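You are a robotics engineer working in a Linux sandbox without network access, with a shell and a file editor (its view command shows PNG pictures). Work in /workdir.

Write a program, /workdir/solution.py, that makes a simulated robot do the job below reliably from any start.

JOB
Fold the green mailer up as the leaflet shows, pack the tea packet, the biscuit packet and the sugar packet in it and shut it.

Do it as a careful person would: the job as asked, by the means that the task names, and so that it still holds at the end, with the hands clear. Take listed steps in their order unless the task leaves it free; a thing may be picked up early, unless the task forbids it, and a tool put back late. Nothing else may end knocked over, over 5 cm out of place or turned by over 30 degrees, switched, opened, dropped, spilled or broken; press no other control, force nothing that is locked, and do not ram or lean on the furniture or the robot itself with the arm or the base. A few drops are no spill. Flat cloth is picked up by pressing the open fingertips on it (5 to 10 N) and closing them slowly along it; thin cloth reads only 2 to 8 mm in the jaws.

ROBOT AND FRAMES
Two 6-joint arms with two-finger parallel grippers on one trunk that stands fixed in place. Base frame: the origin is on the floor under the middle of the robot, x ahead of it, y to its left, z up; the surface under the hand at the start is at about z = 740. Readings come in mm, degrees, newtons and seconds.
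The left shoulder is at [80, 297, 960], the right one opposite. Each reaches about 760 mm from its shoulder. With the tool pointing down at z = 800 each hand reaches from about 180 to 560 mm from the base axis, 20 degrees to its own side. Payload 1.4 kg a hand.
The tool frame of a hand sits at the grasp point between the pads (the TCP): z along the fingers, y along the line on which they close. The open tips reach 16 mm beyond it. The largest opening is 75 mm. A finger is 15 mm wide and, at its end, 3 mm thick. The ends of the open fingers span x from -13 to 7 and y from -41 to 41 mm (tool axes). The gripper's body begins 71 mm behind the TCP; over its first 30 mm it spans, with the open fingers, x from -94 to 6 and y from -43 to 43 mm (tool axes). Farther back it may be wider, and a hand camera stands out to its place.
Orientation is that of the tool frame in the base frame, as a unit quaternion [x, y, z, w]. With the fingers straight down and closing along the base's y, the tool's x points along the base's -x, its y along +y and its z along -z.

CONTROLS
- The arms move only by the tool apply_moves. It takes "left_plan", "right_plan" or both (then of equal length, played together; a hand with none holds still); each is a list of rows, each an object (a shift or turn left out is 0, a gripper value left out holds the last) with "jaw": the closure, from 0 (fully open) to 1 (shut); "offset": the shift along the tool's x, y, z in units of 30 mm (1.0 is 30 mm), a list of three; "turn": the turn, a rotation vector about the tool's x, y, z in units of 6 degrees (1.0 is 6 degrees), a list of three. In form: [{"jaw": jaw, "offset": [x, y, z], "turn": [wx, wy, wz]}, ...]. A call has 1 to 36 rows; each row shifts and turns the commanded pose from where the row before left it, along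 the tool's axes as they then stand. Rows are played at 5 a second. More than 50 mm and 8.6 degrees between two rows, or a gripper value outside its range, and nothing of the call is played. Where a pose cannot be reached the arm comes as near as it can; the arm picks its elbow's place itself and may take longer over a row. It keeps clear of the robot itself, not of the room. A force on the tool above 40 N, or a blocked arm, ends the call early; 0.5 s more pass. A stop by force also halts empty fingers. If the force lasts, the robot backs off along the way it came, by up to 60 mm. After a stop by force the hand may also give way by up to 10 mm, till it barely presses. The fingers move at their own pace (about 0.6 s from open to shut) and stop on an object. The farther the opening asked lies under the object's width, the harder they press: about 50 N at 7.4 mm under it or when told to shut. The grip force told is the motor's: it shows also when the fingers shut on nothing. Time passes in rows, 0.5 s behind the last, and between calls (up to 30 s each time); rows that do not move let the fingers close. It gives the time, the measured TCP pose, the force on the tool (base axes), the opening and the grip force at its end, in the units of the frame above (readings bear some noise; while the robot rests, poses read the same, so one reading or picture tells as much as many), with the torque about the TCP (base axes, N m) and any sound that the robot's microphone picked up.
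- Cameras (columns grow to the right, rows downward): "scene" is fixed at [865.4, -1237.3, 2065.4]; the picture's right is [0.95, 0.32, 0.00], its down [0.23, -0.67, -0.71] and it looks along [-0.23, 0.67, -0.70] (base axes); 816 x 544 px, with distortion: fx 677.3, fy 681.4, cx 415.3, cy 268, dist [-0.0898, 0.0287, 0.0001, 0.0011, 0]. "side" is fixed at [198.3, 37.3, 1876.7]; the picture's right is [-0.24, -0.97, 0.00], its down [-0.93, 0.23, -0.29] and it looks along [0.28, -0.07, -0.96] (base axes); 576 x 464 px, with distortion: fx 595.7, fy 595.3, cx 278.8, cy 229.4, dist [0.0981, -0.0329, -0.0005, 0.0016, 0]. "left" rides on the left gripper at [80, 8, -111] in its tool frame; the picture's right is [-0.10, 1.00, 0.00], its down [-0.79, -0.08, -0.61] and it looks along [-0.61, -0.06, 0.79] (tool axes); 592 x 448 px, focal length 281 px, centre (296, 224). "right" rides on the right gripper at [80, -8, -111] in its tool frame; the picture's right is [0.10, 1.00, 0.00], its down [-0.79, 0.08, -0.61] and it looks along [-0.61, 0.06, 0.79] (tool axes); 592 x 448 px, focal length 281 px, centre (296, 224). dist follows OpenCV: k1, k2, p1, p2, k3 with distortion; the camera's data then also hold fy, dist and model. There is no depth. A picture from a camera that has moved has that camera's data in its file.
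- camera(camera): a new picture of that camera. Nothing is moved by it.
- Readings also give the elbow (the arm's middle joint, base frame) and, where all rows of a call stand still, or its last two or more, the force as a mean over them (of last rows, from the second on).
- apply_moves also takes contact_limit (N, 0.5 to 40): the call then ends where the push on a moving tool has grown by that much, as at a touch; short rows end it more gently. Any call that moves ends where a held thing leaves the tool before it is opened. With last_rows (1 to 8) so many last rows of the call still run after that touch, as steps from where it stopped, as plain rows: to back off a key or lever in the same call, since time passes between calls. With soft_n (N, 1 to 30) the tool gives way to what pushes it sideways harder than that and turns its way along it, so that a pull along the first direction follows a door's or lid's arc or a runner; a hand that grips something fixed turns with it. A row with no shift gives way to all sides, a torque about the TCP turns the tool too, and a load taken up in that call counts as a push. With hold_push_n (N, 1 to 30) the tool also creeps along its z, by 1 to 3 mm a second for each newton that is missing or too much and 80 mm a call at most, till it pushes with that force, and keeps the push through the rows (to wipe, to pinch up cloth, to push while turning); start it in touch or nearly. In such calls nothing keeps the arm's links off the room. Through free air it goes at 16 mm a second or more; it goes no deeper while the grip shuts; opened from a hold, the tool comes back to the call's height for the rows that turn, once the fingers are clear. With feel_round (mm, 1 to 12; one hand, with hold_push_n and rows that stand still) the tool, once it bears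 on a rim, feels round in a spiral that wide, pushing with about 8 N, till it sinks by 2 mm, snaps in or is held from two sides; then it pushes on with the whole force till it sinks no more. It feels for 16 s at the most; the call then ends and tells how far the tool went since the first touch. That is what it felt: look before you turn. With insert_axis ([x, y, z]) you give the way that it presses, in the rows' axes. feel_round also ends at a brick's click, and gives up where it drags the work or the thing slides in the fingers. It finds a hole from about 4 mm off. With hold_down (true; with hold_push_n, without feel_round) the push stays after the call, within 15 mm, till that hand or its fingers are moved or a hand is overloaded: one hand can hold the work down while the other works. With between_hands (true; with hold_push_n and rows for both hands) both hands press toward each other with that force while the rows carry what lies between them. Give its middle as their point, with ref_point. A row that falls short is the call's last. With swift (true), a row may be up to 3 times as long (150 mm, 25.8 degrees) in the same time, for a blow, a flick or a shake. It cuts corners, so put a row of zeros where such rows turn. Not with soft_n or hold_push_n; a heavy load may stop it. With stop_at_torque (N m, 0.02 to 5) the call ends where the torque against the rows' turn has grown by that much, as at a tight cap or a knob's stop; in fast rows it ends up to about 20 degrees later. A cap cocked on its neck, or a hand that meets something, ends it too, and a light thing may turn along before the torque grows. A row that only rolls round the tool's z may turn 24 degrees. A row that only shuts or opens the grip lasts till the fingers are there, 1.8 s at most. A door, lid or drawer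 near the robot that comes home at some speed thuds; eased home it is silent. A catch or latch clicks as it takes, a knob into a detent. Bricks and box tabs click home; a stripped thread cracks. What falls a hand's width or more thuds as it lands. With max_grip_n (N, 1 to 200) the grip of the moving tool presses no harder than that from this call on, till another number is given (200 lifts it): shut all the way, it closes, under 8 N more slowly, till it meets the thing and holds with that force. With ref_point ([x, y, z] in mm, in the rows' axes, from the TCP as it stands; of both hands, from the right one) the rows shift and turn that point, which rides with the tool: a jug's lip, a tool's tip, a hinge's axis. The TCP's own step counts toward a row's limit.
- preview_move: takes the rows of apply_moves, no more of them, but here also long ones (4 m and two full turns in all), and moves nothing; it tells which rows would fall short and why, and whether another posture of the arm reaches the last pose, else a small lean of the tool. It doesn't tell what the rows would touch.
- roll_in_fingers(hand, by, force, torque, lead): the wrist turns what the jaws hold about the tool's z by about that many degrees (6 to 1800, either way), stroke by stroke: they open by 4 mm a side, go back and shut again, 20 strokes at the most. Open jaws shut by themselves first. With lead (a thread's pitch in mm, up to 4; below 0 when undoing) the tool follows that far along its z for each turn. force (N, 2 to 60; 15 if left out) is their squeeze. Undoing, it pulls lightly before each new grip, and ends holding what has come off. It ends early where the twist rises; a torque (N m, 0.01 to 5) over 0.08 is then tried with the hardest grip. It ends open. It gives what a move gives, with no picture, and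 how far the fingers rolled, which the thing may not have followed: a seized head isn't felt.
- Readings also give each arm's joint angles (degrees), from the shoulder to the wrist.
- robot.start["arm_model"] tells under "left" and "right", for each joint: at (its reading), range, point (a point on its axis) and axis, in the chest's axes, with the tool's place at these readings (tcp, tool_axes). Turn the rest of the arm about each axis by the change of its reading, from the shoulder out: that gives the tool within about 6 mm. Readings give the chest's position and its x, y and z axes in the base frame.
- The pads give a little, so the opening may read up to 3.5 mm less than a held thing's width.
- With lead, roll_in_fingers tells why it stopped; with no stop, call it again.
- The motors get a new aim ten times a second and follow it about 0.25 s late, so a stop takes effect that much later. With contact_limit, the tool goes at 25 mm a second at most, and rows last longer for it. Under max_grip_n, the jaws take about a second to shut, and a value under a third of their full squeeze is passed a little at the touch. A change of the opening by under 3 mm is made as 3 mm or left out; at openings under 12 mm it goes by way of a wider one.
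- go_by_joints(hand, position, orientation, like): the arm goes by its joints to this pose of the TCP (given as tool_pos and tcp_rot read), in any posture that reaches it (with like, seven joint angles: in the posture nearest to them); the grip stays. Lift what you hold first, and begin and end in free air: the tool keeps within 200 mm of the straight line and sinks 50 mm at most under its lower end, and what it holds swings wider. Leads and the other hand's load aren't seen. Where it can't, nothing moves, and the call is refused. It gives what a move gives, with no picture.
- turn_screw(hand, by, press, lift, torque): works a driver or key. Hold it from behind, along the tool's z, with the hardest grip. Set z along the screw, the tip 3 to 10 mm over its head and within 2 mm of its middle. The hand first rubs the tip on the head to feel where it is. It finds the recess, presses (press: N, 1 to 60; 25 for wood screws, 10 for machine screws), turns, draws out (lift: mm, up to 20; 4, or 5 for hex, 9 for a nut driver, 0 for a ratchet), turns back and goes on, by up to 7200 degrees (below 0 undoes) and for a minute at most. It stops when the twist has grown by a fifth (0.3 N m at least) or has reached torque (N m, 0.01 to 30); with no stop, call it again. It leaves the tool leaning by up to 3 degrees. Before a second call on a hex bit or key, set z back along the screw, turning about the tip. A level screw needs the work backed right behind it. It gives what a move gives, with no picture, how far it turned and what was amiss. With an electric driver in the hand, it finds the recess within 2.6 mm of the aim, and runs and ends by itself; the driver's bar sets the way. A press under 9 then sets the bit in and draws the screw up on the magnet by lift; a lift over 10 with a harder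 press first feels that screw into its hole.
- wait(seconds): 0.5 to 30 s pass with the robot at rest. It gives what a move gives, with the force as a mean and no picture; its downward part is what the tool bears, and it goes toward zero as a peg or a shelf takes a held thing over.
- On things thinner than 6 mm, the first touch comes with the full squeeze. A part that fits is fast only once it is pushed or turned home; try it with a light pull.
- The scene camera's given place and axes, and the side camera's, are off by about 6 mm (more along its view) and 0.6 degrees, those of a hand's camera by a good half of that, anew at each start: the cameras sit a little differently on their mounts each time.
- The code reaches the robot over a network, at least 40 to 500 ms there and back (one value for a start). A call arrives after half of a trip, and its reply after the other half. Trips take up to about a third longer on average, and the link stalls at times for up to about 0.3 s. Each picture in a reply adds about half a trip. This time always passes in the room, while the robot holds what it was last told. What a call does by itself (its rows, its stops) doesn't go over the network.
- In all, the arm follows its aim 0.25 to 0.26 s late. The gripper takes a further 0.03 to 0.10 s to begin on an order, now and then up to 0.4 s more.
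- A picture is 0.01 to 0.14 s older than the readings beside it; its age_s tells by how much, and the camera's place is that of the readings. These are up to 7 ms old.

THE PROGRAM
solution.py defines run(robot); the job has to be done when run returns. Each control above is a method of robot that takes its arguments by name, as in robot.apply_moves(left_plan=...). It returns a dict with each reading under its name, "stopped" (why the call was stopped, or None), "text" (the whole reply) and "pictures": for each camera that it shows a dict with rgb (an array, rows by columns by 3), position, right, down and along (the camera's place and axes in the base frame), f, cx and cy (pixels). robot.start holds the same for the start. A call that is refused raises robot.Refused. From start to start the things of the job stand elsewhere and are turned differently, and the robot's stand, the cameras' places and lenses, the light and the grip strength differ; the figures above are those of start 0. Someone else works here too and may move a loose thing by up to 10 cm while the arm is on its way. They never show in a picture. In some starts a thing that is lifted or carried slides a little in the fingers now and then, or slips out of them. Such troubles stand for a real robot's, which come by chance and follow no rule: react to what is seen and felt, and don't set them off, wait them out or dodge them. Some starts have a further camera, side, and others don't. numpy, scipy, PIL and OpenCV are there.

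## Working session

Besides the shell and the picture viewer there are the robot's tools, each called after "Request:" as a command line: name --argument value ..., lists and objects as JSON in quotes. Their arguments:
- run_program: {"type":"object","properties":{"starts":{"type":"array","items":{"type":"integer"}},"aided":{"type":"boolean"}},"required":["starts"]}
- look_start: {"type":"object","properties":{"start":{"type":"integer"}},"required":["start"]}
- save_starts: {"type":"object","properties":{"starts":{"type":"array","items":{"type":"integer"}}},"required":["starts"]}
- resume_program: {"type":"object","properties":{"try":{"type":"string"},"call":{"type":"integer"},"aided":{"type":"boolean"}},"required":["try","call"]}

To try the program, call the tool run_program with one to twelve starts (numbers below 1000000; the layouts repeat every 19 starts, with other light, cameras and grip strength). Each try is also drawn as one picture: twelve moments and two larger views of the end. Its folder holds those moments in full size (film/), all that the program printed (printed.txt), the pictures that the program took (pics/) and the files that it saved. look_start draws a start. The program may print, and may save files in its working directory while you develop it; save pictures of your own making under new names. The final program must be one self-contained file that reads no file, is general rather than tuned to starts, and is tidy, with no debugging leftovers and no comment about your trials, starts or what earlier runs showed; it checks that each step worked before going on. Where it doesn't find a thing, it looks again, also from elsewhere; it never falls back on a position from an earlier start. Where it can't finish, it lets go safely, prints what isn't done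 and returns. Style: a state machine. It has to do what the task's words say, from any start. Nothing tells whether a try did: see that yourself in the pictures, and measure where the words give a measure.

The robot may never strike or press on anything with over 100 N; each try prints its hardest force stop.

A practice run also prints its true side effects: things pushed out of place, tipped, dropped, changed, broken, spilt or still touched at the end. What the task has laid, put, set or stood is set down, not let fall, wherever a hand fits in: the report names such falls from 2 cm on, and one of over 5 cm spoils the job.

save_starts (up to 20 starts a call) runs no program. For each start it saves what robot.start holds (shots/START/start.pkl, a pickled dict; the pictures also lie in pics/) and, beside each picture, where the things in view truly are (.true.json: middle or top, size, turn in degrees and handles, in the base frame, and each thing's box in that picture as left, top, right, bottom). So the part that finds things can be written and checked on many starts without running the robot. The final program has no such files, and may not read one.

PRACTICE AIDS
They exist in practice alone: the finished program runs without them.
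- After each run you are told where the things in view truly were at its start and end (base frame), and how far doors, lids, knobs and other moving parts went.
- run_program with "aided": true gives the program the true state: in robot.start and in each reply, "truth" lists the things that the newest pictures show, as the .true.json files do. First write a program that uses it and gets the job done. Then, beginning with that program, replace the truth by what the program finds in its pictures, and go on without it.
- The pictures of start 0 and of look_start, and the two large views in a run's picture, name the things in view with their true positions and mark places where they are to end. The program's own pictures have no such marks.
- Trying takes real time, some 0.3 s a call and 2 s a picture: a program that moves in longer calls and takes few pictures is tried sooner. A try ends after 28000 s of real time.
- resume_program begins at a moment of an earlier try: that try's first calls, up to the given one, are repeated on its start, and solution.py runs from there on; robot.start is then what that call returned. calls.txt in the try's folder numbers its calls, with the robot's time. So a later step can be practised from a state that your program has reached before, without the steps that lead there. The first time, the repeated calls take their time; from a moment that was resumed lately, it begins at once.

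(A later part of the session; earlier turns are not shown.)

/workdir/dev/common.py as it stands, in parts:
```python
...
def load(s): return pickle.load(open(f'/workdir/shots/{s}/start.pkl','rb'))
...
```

Request:
resume_program --try "009_start12" --call 21 --aided true

```text
start 12: the program ran to its end; ended at 35 s after 14 calls; force stops 0; side effects: tp box is still touched; picture: runs/010_start12/film.png
truly, at the start (base frame, mm): green mailer middle [408.0, 50.0, 741.0], turned -90.0 degrees; tea packet middle [303.0, 476.0, 748.0], turned 45.0 degrees; green mailer inside top [412.0, 50.0, 743.0], turned -90.0 degrees; biscuit packet middle [433.0, 354.0, 748.0], turned -27.0 degrees; sugar packet middle [297.0, -202.0, 748.0], turned -116.0 degrees; green mailer right front ear middle [314.0, -67.0, 741.0], turned to -0.0 degrees (shut 90.0, open 0.0); green mailer front wall middle [313.0, 49.0, 741.0], turned to -0.0 degrees (shut 90.0, open 0.0); green mailer right outer wall middle [408.0, -80.0, 741.0], turned to -0.0 degrees (shut 90.0, open 0.0); green mailer left inner wall middle [407.0, 259.0, 741.0], turned to 0.0 degrees (shut 90.0, open 0.0); green mailer right wall top middle [408.0, -120.0, 741.0], turned to 0.0 degrees (shut 90.0, open 0.0); green mailer left wall top middle [407.0, 220.0, 741.0], turned to 0.0 degrees (shut 90.0, open 0.0); green mailer left front ear middle [313.0, 166.0, 741.0], turned to -0.0 degrees (shut 90.0, open 0.0); green mailer right inner wall middle [408.0, -159.0, 741.0], turned to 0.0 degrees (shut 90.0, open 0.0); green mailer left outer wall middle [407.0, 180.0, 741.0], turned to -0.0 degrees (shut 90.0, open 0.0); green mailer right back ear middle [502.0, -66.0, 741.0], turned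 to 0.0 degrees (shut 90.0, open 0.0); green mailer back wall middle [503.0, 50.0, 741.0], turned to -0.0 degrees (shut 90.0, open 0.0)
truly, at the end (base frame, mm): green mailer middle [410.0, 49.0, 741.0], turned -90.0 degrees; tea packet middle [303.0, 476.0, 748.0], turned 45.0 degrees; green mailer inside top [414.0, 49.0, 743.0], turned -90.0 degrees; biscuit packet middle [433.0, 354.0, 748.0], turned -27.0 degrees; sugar packet middle [297.0, -202.0, 748.0], turned -116.0 degrees; green mailer front wall middle [315.0, 48.0, 742.0], turned to 0.3 degrees (shut 90.0, open 0.0); green mailer left outer wall middle [409.0, 179.0, 741.0], turned to 0.0 degrees (shut 90.0, open 0.0); green mailer back wall middle [505.0, 49.0, 741.0], turned to 0.0 degrees (shut 90.0, open 0.0); green mailer left back ear middle [503.0, 166.0, 742.0], turned to 0.0 degrees (shut 90.0, open 0.0); green mailer right front ear middle [316.0, -68.0, 742.0], turned to -0.0 degrees (shut 90.0, open 0.0); green mailer left wall top middle [409.0, 219.0, 742.0], turned to -0.0 degrees (shut 90.0, open 0.0); green mailer left front ear middle [315.0, 165.0, 742.0], turned to 0.0 degrees (shut 90.0, open 0.0); green mailer right outer wall middle [410.0, -81.0, 741.0], turned to 0.0 degrees (shut 90.0, open 0.0); green mailer left inner wall middle [409.0, 258.0, 742.0], turned to -0.0 degrees (shut 90.0, open 0.0); green mailer lid middle [599.0, 50.0, 742.0], turned to -0.0 degrees (shut 90.0, open 0.0); green mailer right back ear middle [504.0, -67.0, 742.0], turned to 0.0 degrees (shut 90.0, open 0.0)
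truly, parts that move: green mailer right front ear turns from 90 (shut) to 0 (open) degrees: -0 at the start, -0 to -0 on the way, -0 at the end; green mailer front wall turns from 90 (shut) to 0 (open) degrees: -0 at the start, -0 to 4.8 on the way, 0.3 at the end; green mailer right outer wall turns from 90 (shut) to 0 (open) degrees: -0 at the start, -0 to -0 on the way, 0 at the end; green mailer left inner wall turns from 90 (shut) to 0 (open) degrees: 0 at the start, 0 to 0 on the way, -0 at the end; green mailer right wall top turns from 90 (shut) to 0 (open) degrees: 0 at the start, 0 to 0 on the way, 0 at the end; green mailer left wall top turns from 90 (shut) to 0 (open) degrees: 0 at the start, 0 to 0 on the way, -0 at the end; green mailer left front ear turns from 90 (shut) to 0 (open) degrees: -0 at the start, -0 to -0 on the way, 0 at the end; green mailer right inner wall turns from 90 (shut) to 0 (open) degrees: 0 at the start, 0 to 0 on the way, 0 at the end
22 push r e[1.6 0.3 2.7] dq[ 1.   2.2 -0.4  4.1 -5.1  0.4] F[-2.   4.2 -0.3] w0.0 
    ANG ([409.0, 49.0, 741.0], -90.0, 0) 
24 a1 r e[ 0.5 -0.4 -0.6] dq[ 1.2  2.5  0.4  3.1 -5.1  0.6] F[-2.6  3.  -2.4] w0.0 
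    ANG ([409.0, 49.0, 741.0], -90.0, 0) fw=0
25 a2 r e[ 0.5 -0.6 -0.6] dq[ 1.2  2.4  0.6  1.4 -5.1  0.6] F[-2.7  1.7 -2.7] w0.0 
    ANG ([410.0, 49.0, 741.0], -90.0, 0) fw=2
26 a4 r e[ 0.8 -0.5 -0.3] dq[ 1.1  2.3  1.7  1.4 -4.9  0.7] F[-3.9 -0.1 -3.2] w0.0 
    ANG ([410.0, 49.0, 741.0], -90.0, 0) fw=4
SAVED a4 call 27
28 a6 r e[ 0.9 -0.3 -1.4] dq[ 1.1  2.5  1.6  1.4 -4.9  0.7] F[-3.8  0.2 -3.1] w0.0 
    ANG ([410.0, 49.0, 741.0], -90.0, 0) fw=5
29 a10 r e[ 4.4 -0.9 -1.6] dq[ 1.1  2.5  1.5  1.1 -3.7  0.8] F[-0.7  0.  -2.8] w0.0 
    ANG ([410.0, 49.0, 741.0], -90.0, 0) fw=0
30 a15 r e[23.3 -0.8  3.9] dq[ 0.5  2.   1.  -0.2  0.6  0.6] F[ 0.6  0.2 -1.8] w0.0 
    ANG ([410.0, 49.0, 741.0], -90.0, 0) fw=0
SAVED a15 call 31
32 a25 r e[24.  -1.2  0.9] dq[ 0.3  1.7  1.4 -1.4  0.8  0.6] F[-0.3 -0.5 -2.2] w0.0 
    ANG ([410.0, 49.0, 741.0], -90.0, 0) fw=0
33 a35 r e[16.7 -3.3 -2.9] dq[ 0.6  1.8  1.1 -0.5  0.5  0.6] F[-0.4  0.  -2.4] w0.0 
    ANG ([410.0, 49.0, 741.0], -90.0, 0) fw=0
34 a45 r e[ 10.3  -2.8 -12. ] dq[ 1.2  1.7  2.7 -2.8  1.3  1.4] F[-0.4  1.5 -1.3] w0.0 right hand out of reach, approached as far as the arm can: row 1 (row 1: the arm would meet the other arm; sho
    ANG ([410.0, 49.0, 741.0], -90.0, 0) fw=0
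SAVED a45 call 35
```

```bash
cd /workdir; ls; ls dev runs; cat dev/lib.py; cat dev/kin.py
```

```text
dev
pics
runs
shots
solution.py
start0
tmp
dev:
__pycache__
avg.py
common.py
herr.py
kin.py
lib.py
m.py
model.py
mont.py

runs:
002_start0
003_start12
004_start12
005_start12
006_start9
007_start12
008_start12
009_start12
010_start12
import numpy as np, time, pickle, re
from kin import *
np.set_printoptions(precision=1,suppress=True,linewidth=200)
DOWN=np.diag([-1.,1,-1])
KP=np.array([80,80,80,20,17,10.])
def rv(Ra,Rb): return Rot.from_matrix(Ra.T@Rb).as_rotvec()
def ang(Ra,Rb): return np.degrees(np.linalg.norm(rv(Ra,Rb)))
def blend(a,b,u): return (a[0]+(b[0]-a[0])*u, a[1]@rotv(rv(a[1],b[1])*u))
def at(P,R,tp=(-3,0,16)): return (np.asarray(P,float)-R@np.asarray(tp,float),R)
class Bot:
    def __init__(s,robot,state=None):
        s.robot=robot; s.r=robot.start; s.truth=robot.start.get('truth'); s.n=0; s.log=[]; s.T0=time.time(); s.quiet=False
        s.cmd={h:pose(s.r,h) for h in SIDE}; s.des=dict(s.cmd); s.dir={h:np.zeros(6) for h in SIDE}
        s.fr={h:np.array([[0.35,1.6,0.9,0.95,0.95,0.65],[0.35,1.15,0.8,0.95,0.95,0.65]]) for h in SIDE}
        s.mem={}
        if state:
            import glob
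            s.__dict__.update(pickle.load(open(glob.glob(f'/workdir/runs/{state[0]}*/state_{state[1]}.pkl')[0],'rb')))
    def save(s,name):
        pickle.dump(dict(cmd=s.cmd,des=s.des,dir=s.dir,fr=s.fr,n=s.n,mem=s.mem,r={k:v for k,v in s.r.items() if k!='pictures'}),open(f'state_{name}.pkl','wb')); print('SAVED',name,'call',s.n)
        pickle.dump(s.log,open('log.pkl','wb'))
    def interp(s,h,way,step,turn):
        out=[];a=s.des[h]
        for b in way:
            n=max(1,int(np.ceil(max(np.linalg.norm(b[0]-a[0])/step,ang(a[1],b[1])/turn))))
            out+=[blend(a,b,k/n) for k in range(1,n+1)]; a=b
        return out
    def aims(s,h,path,force,tag):
        sol=[ik(h,*x) for x in path]; m=min(x[1] for x in sol)
        if m<0: print('IK!',h,round(m),tag,min(sol,key=lambda x:x[1])[0])
        qp=q6(s.r,h); d=s.dir[h].copy(); out=[]
        for k,(q,_) in enumerate(sol):
            mv=np.abs(q-qp)>0.08; d=np.where(mv,np.sign(q-qp),d); 
            off=d*np.where(d<0,s.fr[h][0],s.fr[h][1])
            if force is not None: off=off+np.degrees(jac(h,q,(-3,0,16))[:3].T@np.asarray(force,float)/KP)
            if k==0: out.append(fk(h,np.clip(np.where(mv,qp,q)+off,LO+.5,HI-.5)))
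            qp=np.where(mv,q,qp)
            out.append(fk(h,np.clip(q+off,LO+.5,HI-.5)))
        s.dir[h]=d
        return out
    def move(s,left=None,right=None,jaw={},force={},step=25,turn=6,hold=0,tag='',learn=False,**kw):
        paths={h:s.interp(h,w,step,turn) for h,w in (('left',left),('right',right)) if w is not None}
        q0={h:q6(s.r,h) for h in paths}
        aims={h:s.aims(h,paths[h],force.get(h),tag) for h in paths}
        for h in paths: s.des[h]=paths[h][-1]
        for h in jaw: aims.setdefault(h,[s.cmd[h]])
        n=max(len(v) for v in aims.values())+hold
        for h in aims: aims[h]+=[aims[h][-1]]*(n-len(aims[h]))
        seq={h:[] for h in aims}; prev=dict(s.cmd)
        for k in range(n):
            m=max(1,max(int(np.ceil(max(np.linalg.norm(aims[h][k][0]-prev[h][0])/49,ang(aims[h][k][1],prev[h][1])/8.4))) for h in aims))
            for h in aims: seq[h]+=[blend(prev[h],aims[h][k],(i+1)/m) for i in range(m)]; prev[h]=aims[h][k]
        n=len(next(iter(seq.values())))
        for i in range(0,n,36):
            args={};prev=dict(s.cmd)
            for h in seq:
                rows=[];p,R=s.cmd[h]
                for p2,R2 in seq[h][i:i+36]:
                    row={'offset':(R.T@(p2-p)/30).tolist(),'turn':(np.degrees(rv(R,R2))/6).tolist()}
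                    if h in jaw: row['jaw']=jaw[h]
                    rows.append(row);p,R=p2,R2
                args[h+'_plan']=rows; s.cmd[h]=(p,R)
            s.r=s.robot.apply_moves(**args,**kw); s.n+=1; s.truth=s.r.get('truth',s.truth)
            if s.r['stopped']:
                m=re.search(r'row (\d+)',s.r['stopped']); k=int(m.group(1))-1 if m else 0
                for h in seq:
                    sq=[prev[h]]+seq[h][i:i+36]; a,b=sq[k],sq[k+1]; d=b[0]-a[0]; pm=pose(s.r,h)[0]
                    u=(pm-a[0])@d/(d@d) if d@d>1e-6 else 0
                    s.cmd[h]=(a[0]+u*d,blend(a,b,np.clip(u,0,1))[1]); s.des[h]=pose(s.r,h)
                break
        for h in paths:
            if learn and not s.r['stopped']:
                q=q6(s.r,h); lag=(ik(h,*s.cmd[h])[0]-q)*s.dir[h]
                for j in range(6):
                    if (q[j]-q0[h][j])*s.dir[h][j]>0.5: i=int(s.dir[h][j]>0); s.fr[h][i,j]+=0.5*(lag[j]-s.fr[h][i,j])
        for h in aims: s.show(h,tag,q0.get(h))
        return s.r
    def show(s,h,tag,q0=None):
        p,R=pose(s.r,h); qc=ik(h,*s.cmd[h])[0]; q=q6(s.r,h)
        s.log.append((s.n,h,tag,qc,q,s.r[h+'_force'],s.r[h+'_torque'],q0,s.dir[h].copy()))
        extra=[l for l in s.r['text'].split('\n') if not re.match(r'(t:|left_|right_|chest|left joints|right joints)',l)]
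        tp=np.array([-3,0,16.]); e=p+R@tp-s.des[h][0]-s.des[h][1]@tp
        if not s.quiet or extra: print(f"{s.n} {tag} {h[0]} e{e} dq{q-qc} F{np.array(s.r[h+'_force'])} w{s.r[h+'_grip_width']}",' | '.join(extra)[:110])
    def pic(s,cam,name=None):
        r=s.robot.camera(camera=cam); s.n+=1; s.truth=r.get('truth',s.truth); p=r['pictures'][cam]
        if name: pickle.dump(dict(pic=p,r={k:v for k,v in s.r.items() if k!='pictures'},truth=s.truth),open(f'{name}.pkl','wb'))
        return p
    def wait(s,t=0.5):
        s.r=s.robot.wait(seconds=t); s.n+=1; s.truth=s.r.get('truth',s.truth)
    def angles(s,allp=False):
        b=[t for t in s.truth if t['name']=='green mailer']
        A={''.join(w[0] for w in t['name'].split()[2:]):t['now'] for t in s.truth if 'now' in t}
        print('    ANG',(b[0]['centre'],b[0]['yaw'],b[0]['tilt']) if b else '',' '.join(f'{k}={v:.0f}' for k,v in sorted(A.items()) if v or allp))
        return A
    def box(s):
        t=[t for t in s.truth if t['name']=='green mailer'][0]
        return np.array([t['centre'][0],t['centre'][1],740.]),rz(t['yaw'])
from model import *
TIP=(1,0,16)
def frame(b,h,guess,name=None):
    c,B,n,e,x=fit_flat(b.pic(h,name),*guess,reach=(30,24,16,8,4,3,2,2),prior=(15,15,15,.05,.05,.05))
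    print('   fit',h,n,round(e,2),x[:3],np.degrees(x[3:])); return c,B
def P(fr,x,y,z,R,tp=TIP):
    c,B=fr; return at(c+B@[x,y,z],B@rz(90)@R,tp)
def cs(a): return np.cos(np.radians(a))
def sn(a): return np.sin(np.radians(a))
def tip(b,h,fr,tp=TIP):
    p,R=pose(b.r,h); return fr[1].T@(p+R@np.array(tp,float)-fr[0])
import numpy as np
from scipy.spatial.transform import Rotation as Rot
SIDE={'left':1,'right':-1}
UPPER,FORE,FORE_OFF,WRIST,TOOL_Z,TOOL_X=264.0,252.3,np.radians(13.75),73.9,166.4,44.0
LO=np.array([-148,-88,2,-88,2,-118.]);HI=np.array([173,118,175,88,178,118.])
def unit(v): v=np.asarray(v,float); return v/np.linalg.norm(v)
def rotv(v): return Rot.from_rotvec(v).as_matrix()
def rx(d): return rotv([np.radians(d),0,0])
def ry(d): return rotv([0,np.radians(d),0])
def rz(d): return rotv([0,0,np.radians(d)])
def fk(hand,q,links=False):
    s=SIDE[hand]
    A=rz(-s*q[0]); p=np.array([60.,300.*s,960.])+A@[20,0,0]; pts=[p]
    B=A@ry(q[1]); p=p+B@[0,0,UPPER]; pts.append(p)
    B=B@ry(q[2]); p=p+B@[-FORE*np.sin(FORE_OFF),0,FORE*np.cos(FORE_OFF)]; pts.append(p)
    B=B@ry(q[3]); p=p+B@[0,0,WRIST]; pts.append(p)
    R=B@rx(-s*(q[4]-90))@rz(-s*q[5]); p=p+R@[TOOL_X,0,TOOL_Z]
    return (p,R,pts,B) if links else (p,R)
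def ik(hand,p,R):
    s=SIDE[hand]
    W=p-R@[TOOL_X,0,TOOL_Z]-[60.,300.*s,960.]
    az=np.arctan2(W[1],W[0]); M=rotv([0,0,-az])@R; z=M[:,2]
    phi=np.arctan2(z[0],z[2])%(2*np.pi); b=-np.arcsin(np.clip(z[1],-1,1))
    N=(rotv([0,phi,0])@rotv([b,0,0])).T@M; roll=np.arctan2(N[1,0],N[0,0])
    r=np.hypot(W[0],W[1])-20-WRIST*np.sin(phi); h=W[2]-WRIST*np.cos(phi)
    c=(r*r+h*h-UPPER**2-FORE**2)/(2*UPPER*FORE)
    e=np.arccos(np.clip(c,-1,1))
    q2=np.arctan2(r,h)-np.arctan2(FORE*np.sin(e),UPPER+FORE*np.cos(e)); q4=e+FORE_OFF
    q=np.degrees([-s*az,q2,q4,phi-q2-q4,np.pi/2-s*b,-s*roll])
    margin=min((q-LO).min(),(HI-q).min(),np.degrees(e)-15 if c<1 else -15-100*(c-1))
    return q,margin
def q6(r,hand): return np.delete(np.array(r[hand+'_joint angles'],float),2)
def pose(r,hand): return np.array(r[hand+'_tool_pos'],float),Rot.from_quat(r[hand+'_tcp_rot']).as_matrix()
def jac(hand,q,tp=(0,0,0)):
    p,R=fk(hand,q); P=p+R@np.asarray(tp,float); J=np.zeros((6,6))
    for j in range(6):
        d=np.array(q,float); d[j]+=1e-3; p2,R2=fk(hand,d)
        J[:3,j]=(p2+R2@np.asarray(tp,float)-P)/np.radians(1e-3)/1000; J[3:,j]=Rot.from_matrix(R2@R.T).as_rotvec()/np.radians(1e-3)
    return J
```

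```bash
cd /workdir; cat dev/model.py; cat dev/mont.py; cat solution.py; cat dev/common.py
```

```text
import numpy as np, cv2
from kin import *
TABLE=740.0; CARD=3.0
def _panels():
    def full(half): return half+[(-x,y) for x,y in half[::-1]]
    P={'base':(None,None,None,full([(93.3,-59),(93.3,59)])),
       'front':('base',(0,-59),(-1,0),full([(90,-131),(90,-59)])),
       'back':('base',(0,59),(1,0),full([(90,59),(90,132)])),
       'lid':('back',(0,132),(1,0),full([(82,132),(82,246.5)])),
       'tuck':('lid',(0,246.5),(1,0),full([(77,246.5),(77,294),(75.5,301.5),(71,308),(64.5,312.5),(57,314)]))}
    for s,n in ((1,'R'),(-1,'L')):
        def m(pts): return [(s*x,y) for x,y in pts][::s]
        ax=(0,-s)
        P['outer'+n]=('base',(s*93.3,0),ax,m([(93.3,-60),(166.5,-60),(166.5,60),(93.3,60)]))
        P['top'+n]=('outer'+n,(s*166.5,0),ax,m([(166.5,-56),(173,-56),(173,56),(166.5,56)]))
        P['inner'+n]=('top'+n,(s*173,0),ax,m([(173,-56),(245,-53.5),(245,53.5),(173,56)]))
        P['fear'+n]=('front',(s*90,0),ax,m([(90,-129),(119.5,-128),(144,-114.5),(144,-68),(139,-63),(90,-62.5)]))
        P['bear'+n]=('back',(s*90,0),ax,m([(90,62.5),(139,63),(144,68),(144,114.5),(119.5,128),(90,129)]))
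        P['wing'+n]=('lid',(s*82,0),ax,m([(82,135),(92,137),(101,140.5),(112,146.5),(122,154),(131,163.5),(146,183),(146,217.5),(82,240)]))
    return P
PANELS=_panels()
def frames(angles):
    F={'base':(np.eye(3),np.zeros(3))}
    for n,(par,piv,ax,_) in PANELS.items():
        if par:
            R0,t0=F[par]; a=angles.get(n,0.0)
            if a==0: F[n]=(R0,t0); continue
            R=cv2.Rodrigues(np.radians(a)*np.array([*ax,0.]))[0]; c=np.array([*piv,CARD/2])
            F[n]=(R0@R,R0@(c-R@c)+t0)
    return F
def proj(cam,P):
    P=np.asarray(P,float); d=P-np.asarray(cam['position'])
    x=d@np.asarray(cam['right']);y=d@np.asarray(cam['down']);z=np.maximum(d@np.asarray(cam['along']),1e-3)
    x=x/z;y=y/z
    if cam.get('dist') is not None:
        k1,k2,p1,p2,k3=cam['dist']; r2=np.minimum(x*x+y*y,1.0); g=1+k1*r2+k2*r2*r2+k3*r2**3
        x,y=x*g+2*p1*x*y+p2*(r2+2*x*x), y*g+p1*(r2+2*y*y)+2*p2*x*y
    return np.stack([cam['f']*x+cam['cx'],cam.get('fy',cam['f'])*y+cam['cy']],-1)
def inside(poly,pts,margin=0.0):
    poly=np.asarray(poly,float); e=np.roll(poly,-1,0)-poly; n=np.stack([e[:,1],-e[:,0]],1)/np.linalg.norm(e,axis=1)[:,None]
    return ((pts@n.T-(poly*n).sum(1))<margin).all(-1)
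def outline(step=4.0):
    pts,nor,own=[],[],[]
    for n,(_,_,_,poly) in PANELS.items():
        poly=np.array(poly,float)
        for a,b in zip(poly,np.roll(poly,-1,0)):
            L=np.linalg.norm(b-a); k=max(1,int(L/step)); out=np.array([b[1]-a[1],a[0]-b[0]])/L
            for u in (np.arange(k)+.5)/k: pts.append(a+(b-a)*u); nor.append(out); own.append(n)
    pts,nor,own=np.array(pts),np.array(nor),np.array(own)
    cover=lambda d:np.any([inside(p[3],pts+d*nor) for p in PANELS.values()],0)
    return pts,nor,own,~cover(0.4),~cover(0.4)&~cover(2)&~cover(5)
def sample(img,uv): return cv2.remap(img,uv[...,0].astype(np.float32),uv[...,1].astype(np.float32),cv2.INTER_LINEAR,borderMode=cv2.BORDER_REPLICATE)
PTS,NOR,OWN,CUT,FREE=outline()
def fit_flat(cam,c,B,reach=(14,8,4,3,2,2),prior=(30,30,30,.1,.1,.2)):
    im=cv2.GaussianBlur(cam['rgb'].astype(np.float32),(0,0),0.7); G=im[...,1]-im[...,0]; S=im.sum(2)+30; h,w=G.shape
    P=np.c_[PTS[FREE],np.full(FREE.sum(),CARD)]; N=np.c_[NOR[FREE],np.zeros(FREE.sum())]
    x=np.zeros(6); W=lambda x,P:(P@rotv(x[3:]).T+x[:3])@B.T+c
    for r in reach:
        uv=proj(cam,W(x,P)); t=proj(cam,W(x,P+np.cross([0,0,1],N)))-uv; n=np.stack([t[:,1],-t[:,0]],1); n/=np.linalg.norm(n,axis=1)[:,None]+1e-9
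        n*=np.sign(((proj(cam,W(x,P+N))-uv)*n).sum(1))[:,None]
        s=np.arange(-r-3,r+3.01,.5); L=uv[:,None]+s[None,:,None]*n[:,None]
        g=sample(G,L); b=sample(S,L); d=(g[:,4:-8]-g[:,8:-4]); 
        ok=(g[:,:-12]/b[:,:-12]>0.07)&(g[:,12:]/b[:,12:]<0.04)&(b[:,12:]>0.9*b[:,:-12])
        k=np.argmax(d*ok,1).clip(1,d.shape[1]-2); i=np.arange(len(k)); good=ok[i,k]&(uv>3).all(1)&(uv<[w-4,h-4]).all(1)
        den=d[i,k-1]-2*d[i,k]+d[i,k+1]; off=s[6:-6][k]+.5*np.clip(.5*(d[i,k-1]-d[i,k+1])/np.minimum(den,-1e-6),-1,1)
        T=uv+off[:,None]*n
        for _ in range(3):
            u0=proj(cam,W(x,P)); e=((u0-T)*n).sum(1)
            J=np.stack([((proj(cam,W(x+np.eye(6)[j]*st,P))-u0)*n).sum(1)/st for j,st in enumerate([.1]*3+[1e-3]*3)],1)
            wt=good/(1+(e/(r/4))**2)/0.7**2; Pr=np.diag(1/np.array(prior,float)**2)
            x=x-np.linalg.solve(J.T@(J*wt[:,None])+Pr,J.T@(wt*e)+Pr@x)
    return c+B@x[:3],B@rotv(x[3:]),int((good&(abs(e)<1.2)).sum()),float(np.median(abs(e[good]))) if good.any() else 9,x
import sys,pickle,glob,os,numpy as np
from PIL import Image,ImageDraw
def mont(run,names,cols=3,out='/workdir/tmp/a.png',sc=1.0):
    ims=[]
    for n in names:
        n,*crop=n.split(':')
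        f=f'{run}/{n}.pkl'
        im=Image.fromarray(pickle.load(open(f,'rb'))['pic']['rgb']) if os.path.exists(f) else Image.open(glob.glob(f'{run}/pics/{n}*.png')[0])
        if crop: im=im.crop(tuple(map(int,crop[0].split(','))))
        k=min(592*sc/im.width,448*sc/im.height); im=im.resize((int(im.width*k),int(im.height*k)),Image.BICUBIC)
        ImageDraw.Draw(im).text((4,4),n,fill=(255,0,0),font_size=16); ims.append(im)
    w,h=int(592*sc),int(448*sc); cols=min(cols,len(ims))
    W=Image.new('RGB',(w*cols,h*((len(ims)+cols-1)//cols)))
    for i,im in enumerate(ims): W.paste(im,(i%cols*w,i//cols*h))
    W.save(out)
if __name__=='__main__':
    run=sys.argv[1]; run=sorted(glob.glob('/workdir/runs/*'))[-1] if run=='.' else glob.glob(f'/workdir/runs/{run}*')[0]
    mont(run,sys.argv[2:],cols=int(os.environ.get('C',3)),sc=float(os.environ.get('S',1)))
import sys; sys.path.insert(0,'/workdir/dev')
from lib import *
def run(robot):
    b=Bot(robot,('009','b')); L,R=b.mem['L'],b.mem['R']
    RL=rx(-30)@rz(-90)@DOWN; RR=ry(-8)@rz(90)@DOWN
    x0,y0,z0=tip(b,'right',R); b.des['right']=P(R,x0,y0,z0,RR)
    b.move(right=[P(R,x0,y0,z0-1,RR)],force={'right':(7,0,0)},tag='push'); b.angles()
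    b.pic('right','r2'); 
    x0,y0,z0=tip(b,'right',R)
    for a in (1,2,4,6,10,15,25,35,45):
        b.move(right=[P(R,x0,y0+74*(1-cs(a)),z0+74*sn(a),RR)],force={'right':(7*cs(a),0,1-7*sn(a))},tag=f'a{a}',step=5); b.angles()
        if a in (4,15,45): b.pic('right',f'r{a}'); b.save(f'a{a}')
import pickle,json,numpy as np,cv2
def load(s): return pickle.load(open(f'/workdir/shots/{s}/start.pkl','rb'))
def truth(s):
    st=load(s); th={}
    for c in st['pictures']:
        for t in json.load(open(f'/workdir/shots/{s}/pics/000_{c}.true.json'))['things']: th[t['name']]=t
    return th
def proj(cam,P):
    P=np.asarray(P,float); d=P-np.asarray(cam['position'])
    x=d@np.asarray(cam['right']);y=d@np.asarray(cam['down']);z=d@np.asarray(cam['along'])
    x=x/z;y=y/z
    if cam.get('dist') is not None:
        k1,k2,p1,p2,k3=cam['dist']; r2=x*x+y*y; g=1+k1*r2+k2*r2*r2+k3*r2**3
        x,y=x*g+2*p1*x*y+p2*(r2+2*x*x), y*g+p1*(r2+2*y*y)+2*p2*x*y
    return np.stack([cam['f']*x+cam['cx'],cam.get('fy',cam['f'])*y+cam['cy']],-1)
def rect(cam,c,yaw,xr,yr,res=1.0,z=743):
    xs=np.arange(xr[0],xr[1],res); ys=np.arange(yr[1],yr[0],-res)
    X,Y=np.meshgrid(xs,ys); a=np.radians(yaw)
    P=np.stack([c[0]+X*np.cos(a)-Y*np.sin(a),c[1]+X*np.sin(a)+Y*np.cos(a),np.full_like(X,z)],-1)
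    uv=proj(cam,P).astype(np.float32)
    return cv2.remap(cam['rgb'],uv[...,0],uv[...,1],cv2.INTER_CUBIC)
```

View /workdir/start0/pics/000_scene.png

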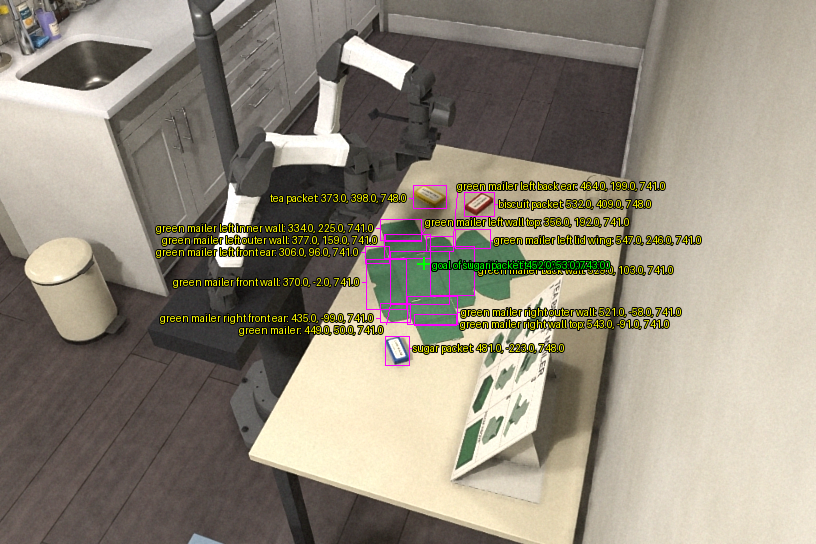

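```bash
cd /workdir; ls runs/005_start12 runs/004_start12; cat runs/005_start12/printed.txt | cut -c1-200; cat runs/004_start12/printed.txt | cut -c1-200 | tail -32; python3 - <<E
import json
for t in json.load(open('/workdir/shots/12/pics/000_scene.true.json'))['things']: print(t)
E
```

```text
runs/004_start12:
calls.txt
film
film.png
l0.pkl
log.pkl
pics
printed.txt
r0.pkl
r1.pkl
r2.pkl
r3.pkl
s3.pkl
solution.py
state_a.pkl
state_b.pkl
state_c.pkl

runs/005_start12:
calls.txt
film
film.png
log.pkl
pics
printed.txt
r10.pkl
r2.pkl
r3.pkl
r30.pkl
s3.pkl
solution.py
state_a10.pkl
state_a30.pkl
state_b.pkl
state_c.pkl
18 x234 r e[-0.8 -5.3  0.6] dq[-0.7 -1.5  1.   1.2  1.5 -1.1] F[-3.3 -3.4  2.6] w75.1 
19 x229 r e[-0.8 -9.8  0.5] dq[-1.3 -1.6  1.4  1.3  1.7 -1.6] F[-3.1 -4.5  2.2] w75.1 
20 x224 r e[ -1.  -14.3  -0.4] dq[-1.5 -1.8  1.5  1.5  2.6 -1.9] F[-3.4 -5.8  2.1] w75.1 
    ANG ([408.0, 50.0, 741.0], -90.0, 0) 
SAVED b call 21
22 a1 r e[ -0.9 -14.4  -3.5] dq[-1.4 -1.3  1.6  0.9  2.7 -1.7] F[-2.2 -5.   1.8] w75.1 
    ANG ([408.0, 50.0, 741.0], -90.0, 0) 
23 a3 r e[ -0.9 -14.5  -4.2] dq[-1.5  1.7  1.6 -0.8  2.8 -1.7] F[ 1.3 -4.1 -2.2] w75.1 
    ANG ([408.0, 50.0, 741.0], -90.0, 0) row=1
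24 a6 r e[ -0.7 -14.6  -5. ] dq[-1.4  2.3  0.8 -0.1  2.7 -1.7] F[ 1.9 -3.5 -2.3] w75.1 
    ANG ([408.0, 50.0, 741.0], -90.0, 0) riw=1 row=2 rwt=1
25 a10 r e[ -0.7 -14.7  -3.7] dq[-1.5  2.1  0.8  0.2  2.7 -1.7] F[ 0.1 -3.6 -1.9] w75.1 
    ANG ([408.0, 50.0, 741.0], -90.0, 0) riw=3 row=4 rwt=4
SAVED a10 call 26
27 a15 r e[ -0.7 -14.9  -3.8] dq[-1.5  2.   1.   0.   2.8 -1.6] F[ 1.  -4.  -2.4] w75.1 
    ANG ([408.0, 50.0, 741.0], -90.0, 0) riw=6 row=6 rwt=6
28 a20 r e[ -0.8 -14.8  -3.6] dq[-1.5  1.8  1.3 -0.3  2.8 -1.6] F[ 0.6 -4.9 -1.2] w75.1 
    ANG ([408.0, 50.0, 741.0], -90.0, 0) riw=8 row=8 rwt=9
29 a30 r e[-1.6 -1.1 -2. ] dq[-0.4  1.8  1.1 -1.   1.  -0.7] F[ 0.6  0.2 -2.7] w75.1 
    ANG ([408.0, 50.0, 741.0], -90.0, 0) riw=-0 row=0 rwt=-0
SAVED a30 call 30
31 a45 r e[ 0.1 -2.  -2.9] dq[-0.5  2.1  0.7 -0.8 -0.8 -1. ] F[ 0.3 -0.5 -1.3] w75.1 
    ANG ([408.0, 50.0, 741.0], -90.0, 0) riw=-0 row=0 rwt=-0
32 a60 r e[ 0.9 -1.2  1. ] dq[-0.4 -1.3  0.7 -0.6 -0.8 -0.7] F[-3.8 -2.1 -0.3] w75.1 
    ANG ([408.0, 50.0, 741.0], -90.0, 0) riw=-0 row=0 rwt=-0
SAVED c call 34
1 above r e[-0.3 -1.   0.4] dq[ 0.1 -1.3  1.1  0.9  0.9  0.5] F[-4.5 -0.1 -0.2] w75.1 
2 near l e[ 0.8 -1.2  1.6] dq[-0.3 -0.8 -1.5  1.5  0.9 -0.8] F[0.1 1.3 0.8] w0.0 
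2 near r e[-1.8  0.9 -1.1] dq[-0.2 -1.3 -0.3  0.6  0.9 -0.5] F[0.1 0.5 0.8] w75.1 
5 hold l e[-5.9  8.5  0.4] dq[-0.1 -3.3 -2.3  3.6 -2.1 -0.1] F[ 0.2  0.6 11.4] w0.0 
6 z10 r e[-0.8 -0.7  1.2] dq[ 0.1 -1.5 -0.4  1.   0.8  0.6] F[0.  1.  0.9] w75.1 
7 z5 r e[-0.5 -0.1  0.7] dq[-0.3 -1.5 -0.4  0.8 -0.9  0.4] F[0.4 0.3 2.1] w75.1 
8 z2 r e[-1.2 -1.8 -0.8] dq[ 0.1 -1.2 -0.5  1.  -0.8 -0.8] F[-1.5  1.2  1.6] w75.1 
9 z0 r e[-2.1  0.6 -0.4] dq[-0.3 -1.1 -0.5  1.1  0.9 -0.7] F[-0.6 -0.1  1.4] w75.1 
10 z-2 r e[-1.5 -1.   1.4] dq[ 0.1 -1.4 -0.6  1.4  0.9 -0.7] F[-0.5 -0.4  4.5] w75.1 
SAVED a call 11
12 x252 r e[-1.8 -2.2  0.5] dq[-0.6 -1.4  1.1  1.2  0.9 -0.9] F[-3.1 -2.4  2.7] w75.1 
13 x248 r e[-1.9 -5.4 -0.2] dq[-0.7 -1.5  1.3  1.1 -0.1 -0.8] F[-4.2 -2.   1.9] w75.1 
14 x245 r e[-1.3 -5.4 -0.1] dq[-0.7 -1.3  0.9  1.4  1.7 -0.8] F[-3.7 -1.3  1.1] w75.1 
15 x242 r e[-1.  -5.6  0.1] dq[-0.8 -1.4  1.   1.3  1.5 -0.9] F[-2.6 -2.7  2.9] w75.1 
16 x239 r e[-1.3 -3.7  0.4] dq[-0.6 -1.5  1.1  1.   1.4 -0.8] F[-2.6 -1.7  2. ] w75.1 
    ANG ([408.0, 50.0, 741.0], -90.0, 0) 
SAVED b call 17
18 a1 r e[-2.  -2.4 -0.8] dq[-0.6  1.7  1.2 -0.8  1.  -0.8] F[ 1.5 -1.  -2.4] w75.1 
    ANG ([408.0, 50.0, 741.0], -90.0, 0) 
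19 a3 r e[-1.6 -1.2 -1.3] dq[-0.4  1.8  1.  -0.8  0.9 -0.8] F[-0.1  0.1 -2.2] w75.1 
    ANG ([408.0, 50.0, 741.0], -90.0, 0) 
20 a6 r e[-2.1 -1.9 -2.2] dq[-0.5  1.7  1.3 -1.1  0.9 -0.9] F[ 0.  -0.3 -1.3] w75.1 
    ANG ([408.0, 50.0, 741.0], -90.0, 0) 
21 a10 r e[-1.6 -2.1 -1.6] dq[-0.6  1.7  1.2 -1.   0.9 -0.9] F[ 0.1 -0.5 -2.2] w75.1 
    ANG ([408.0, 50.0, 741.0], -90.0, 0) 
22 a15 r e[-2.  -2.8 -2.4] dq[-0.6  1.8  1.3 -1.  -0.8 -0.8] F[-0.6 -1.  -1.5] w75.1 
    ANG ([408.0, 50.0, 741.0], -90.0, 0) 
23 a20 r e[-0.8 -0.3 -1.1] dq[-0.4  2.   0.7 -0.7  0.8 -0.8] F[ 0.8 -0.3 -2.3] w75.1 
    ANG ([408.0, 50.0, 741.0], -90.0, 0) 
24 a30 r e[-1.2 -2.2 -0.9] dq[-0.4  1.4  1.3 -1.  -0.6 -0.5] F[ 0.1 -0.1 -2. ] w75.1 
    ANG ([408.0, 50.0, 741.0], -90.0, 0) 
SAVED c call 26
{'name': 'green mailer', 'centre': [408.0, 50.0, 741.0], 'size': [186.0, 118.0, 3.0], 'yaw': -90.0, 'tilt': 0, 'foot_top_z': [740.0, 743.0], 'box': [387, 226, 458, 289]}
{'name': 'tea packet', 'centre': [303.0, 476.0, 748.0], 'size': [92.0, 54.0, 17.0], 'yaw': 45.0, 'tilt': 0, 'foot_top_z': [740.0, 757.0], 'box': [437, 147, 469, 166]}
{'name': 'green mailer inside', 'top': [412.0, 50.0, 743.0], 'size': [142.0, 91.0], 'yaw': -90.0}
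{'name': 'biscuit packet', 'centre': [433.0, 354.0, 748.0], 'size': [88.0, 48.0, 16.0], 'yaw': -27.0, 'tilt': 0, 'foot_top_z': [740.0, 756.0], 'box': [460, 177, 491, 203]}
{'name': 'sugar packet', 'centre': [297.0, -202.0, 748.0], 'size': [72.0, 38.0, 16.0], 'yaw': -116.0, 'tilt': 0, 'foot_top_z': [740.0, 756.0], 'box': [319, 295, 353, 325]}
{'name': 'green mailer right front ear', 'centre': [314.0, -67.0, 741.0], 'handles': [[318.0, -87.0, 741.0]], 'moves': 'turns', 'axis': [-1.0, 0.0, 0.0], 'pivot': [312.0, -40.0, 741.0], 'now': -0.0, 'shut_open': [90.0, 0.0], 'box': [358, 263, 386, 287]}
{'name': 'green mailer front wall', 'centre': [313.0, 49.0, 741.0], 'moves': 'turns', 'axis': [0.0, 1.0, 0.0], 'pivot': [349.0, 50.0, 741.0], 'now': -0.0, 'shut_open': [90.0, 0.0], 'box': [363, 218, 418, 272]}
{'name': 'green mailer right outer wall', 'centre': [408.0, -80.0, 741.0], 'moves': 'turns', 'axis': [-1.0, 0.0, 0.0], 'pivot': [408.0, -44.0, 741.0], 'now': -0.0, 'shut_open': [90.0, 0.0], 'box': [371, 272, 428, 312]}
{'name': 'green mailer left inner wall', 'centre': [407.0, 259.0, 741.0], 'handles': [[407.0, 287.0, 741.0]], 'moves': 'turns', 'axis': [1.0, 0.0, 0.0], 'pivot': [407.0, 223.0, 741.0], 'now': 0.0, 'shut_open': [90.0, 0.0], 'box': [432, 195, 476, 221]}
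{'name': 'green mailer right wall top', 'centre': [408.0, -120.0, 741.0], 'moves': 'turns', 'axis': [-1.0, 0.0, 0.0], 'pivot': [408.0, -117.0, 741.0], 'now': 0.0, 'shut_open': [90.0, 0.0], 'box': [372, 294, 414, 313]}
{'name': 'green mailer left wall top', 'centre': [407.0, 220.0, 741.0], 'moves': 'turns', 'axis': [1.0, 0.0, 0.0], 'pivot': [407.0, 216.0, 741.0], 'now': 0.0, 'shut_open': [90.0, 0.0], 'box': [432, 210, 468, 223]}
{'name': 'green mailer left front ear', 'centre': [313.0, 166.0, 741.0], 'handles': [[317.0, 186.0, 741.0]], 'moves': 'turns', 'axis': [1.0, 0.0, 0.0], 'pivot': [311.0, 139.0, 741.0], 'now': -0.0, 'shut_open': [90.0, 0.0], 'box': [397, 209, 426, 226]}
{'name': 'green mailer right inner wall', 'centre': [408.0, -159.0, 741.0], 'handles': [[408.0, -188.0, 741.0]], 'moves': 'turns', 'axis': [-1.0, 0.0, 0.0], 'pivot': [408.0, -123.0, 741.0], 'now': 0.0, 'shut_open': [90.0, 0.0], 'box': [357, 295, 412, 336]}
{'name': 'green mailer left outer wall', 'centre': [407.0, 180.0, 741.0], 'moves': 'turns', 'axis': [1.0, 0.0, 0.0], 'pivot': [407.0, 143.0, 741.0], 'now': -0.0, 'shut_open': [90.0, 0.0], 'box': [420, 210, 468, 241]}
{'name': 'green mailer right back ear', 'centre': [502.0, -66.0, 741.0], 'handles': [[498.0, -87.0, 741.0]], 'moves': 'turns', 'axis': [-1.0, 0.0, 0.0], 'pivot': [504.0, -40.0, 741.0], 'now': 0.0, 'shut_open': [90.0, 0.0], 'box': [420, 289, 454, 314]}
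{'name': 'green mailer back wall', 'centre': [503.0, 50.0, 741.0], 'moves': 'turns', 'axis': [0.0, -1.0, 0.0], 'pivot': [467.0, 50.0, 741.0], 'now': -0.0, 'shut_open': [90.0, 0.0], 'box': [429, 241, 482, 300]}
```

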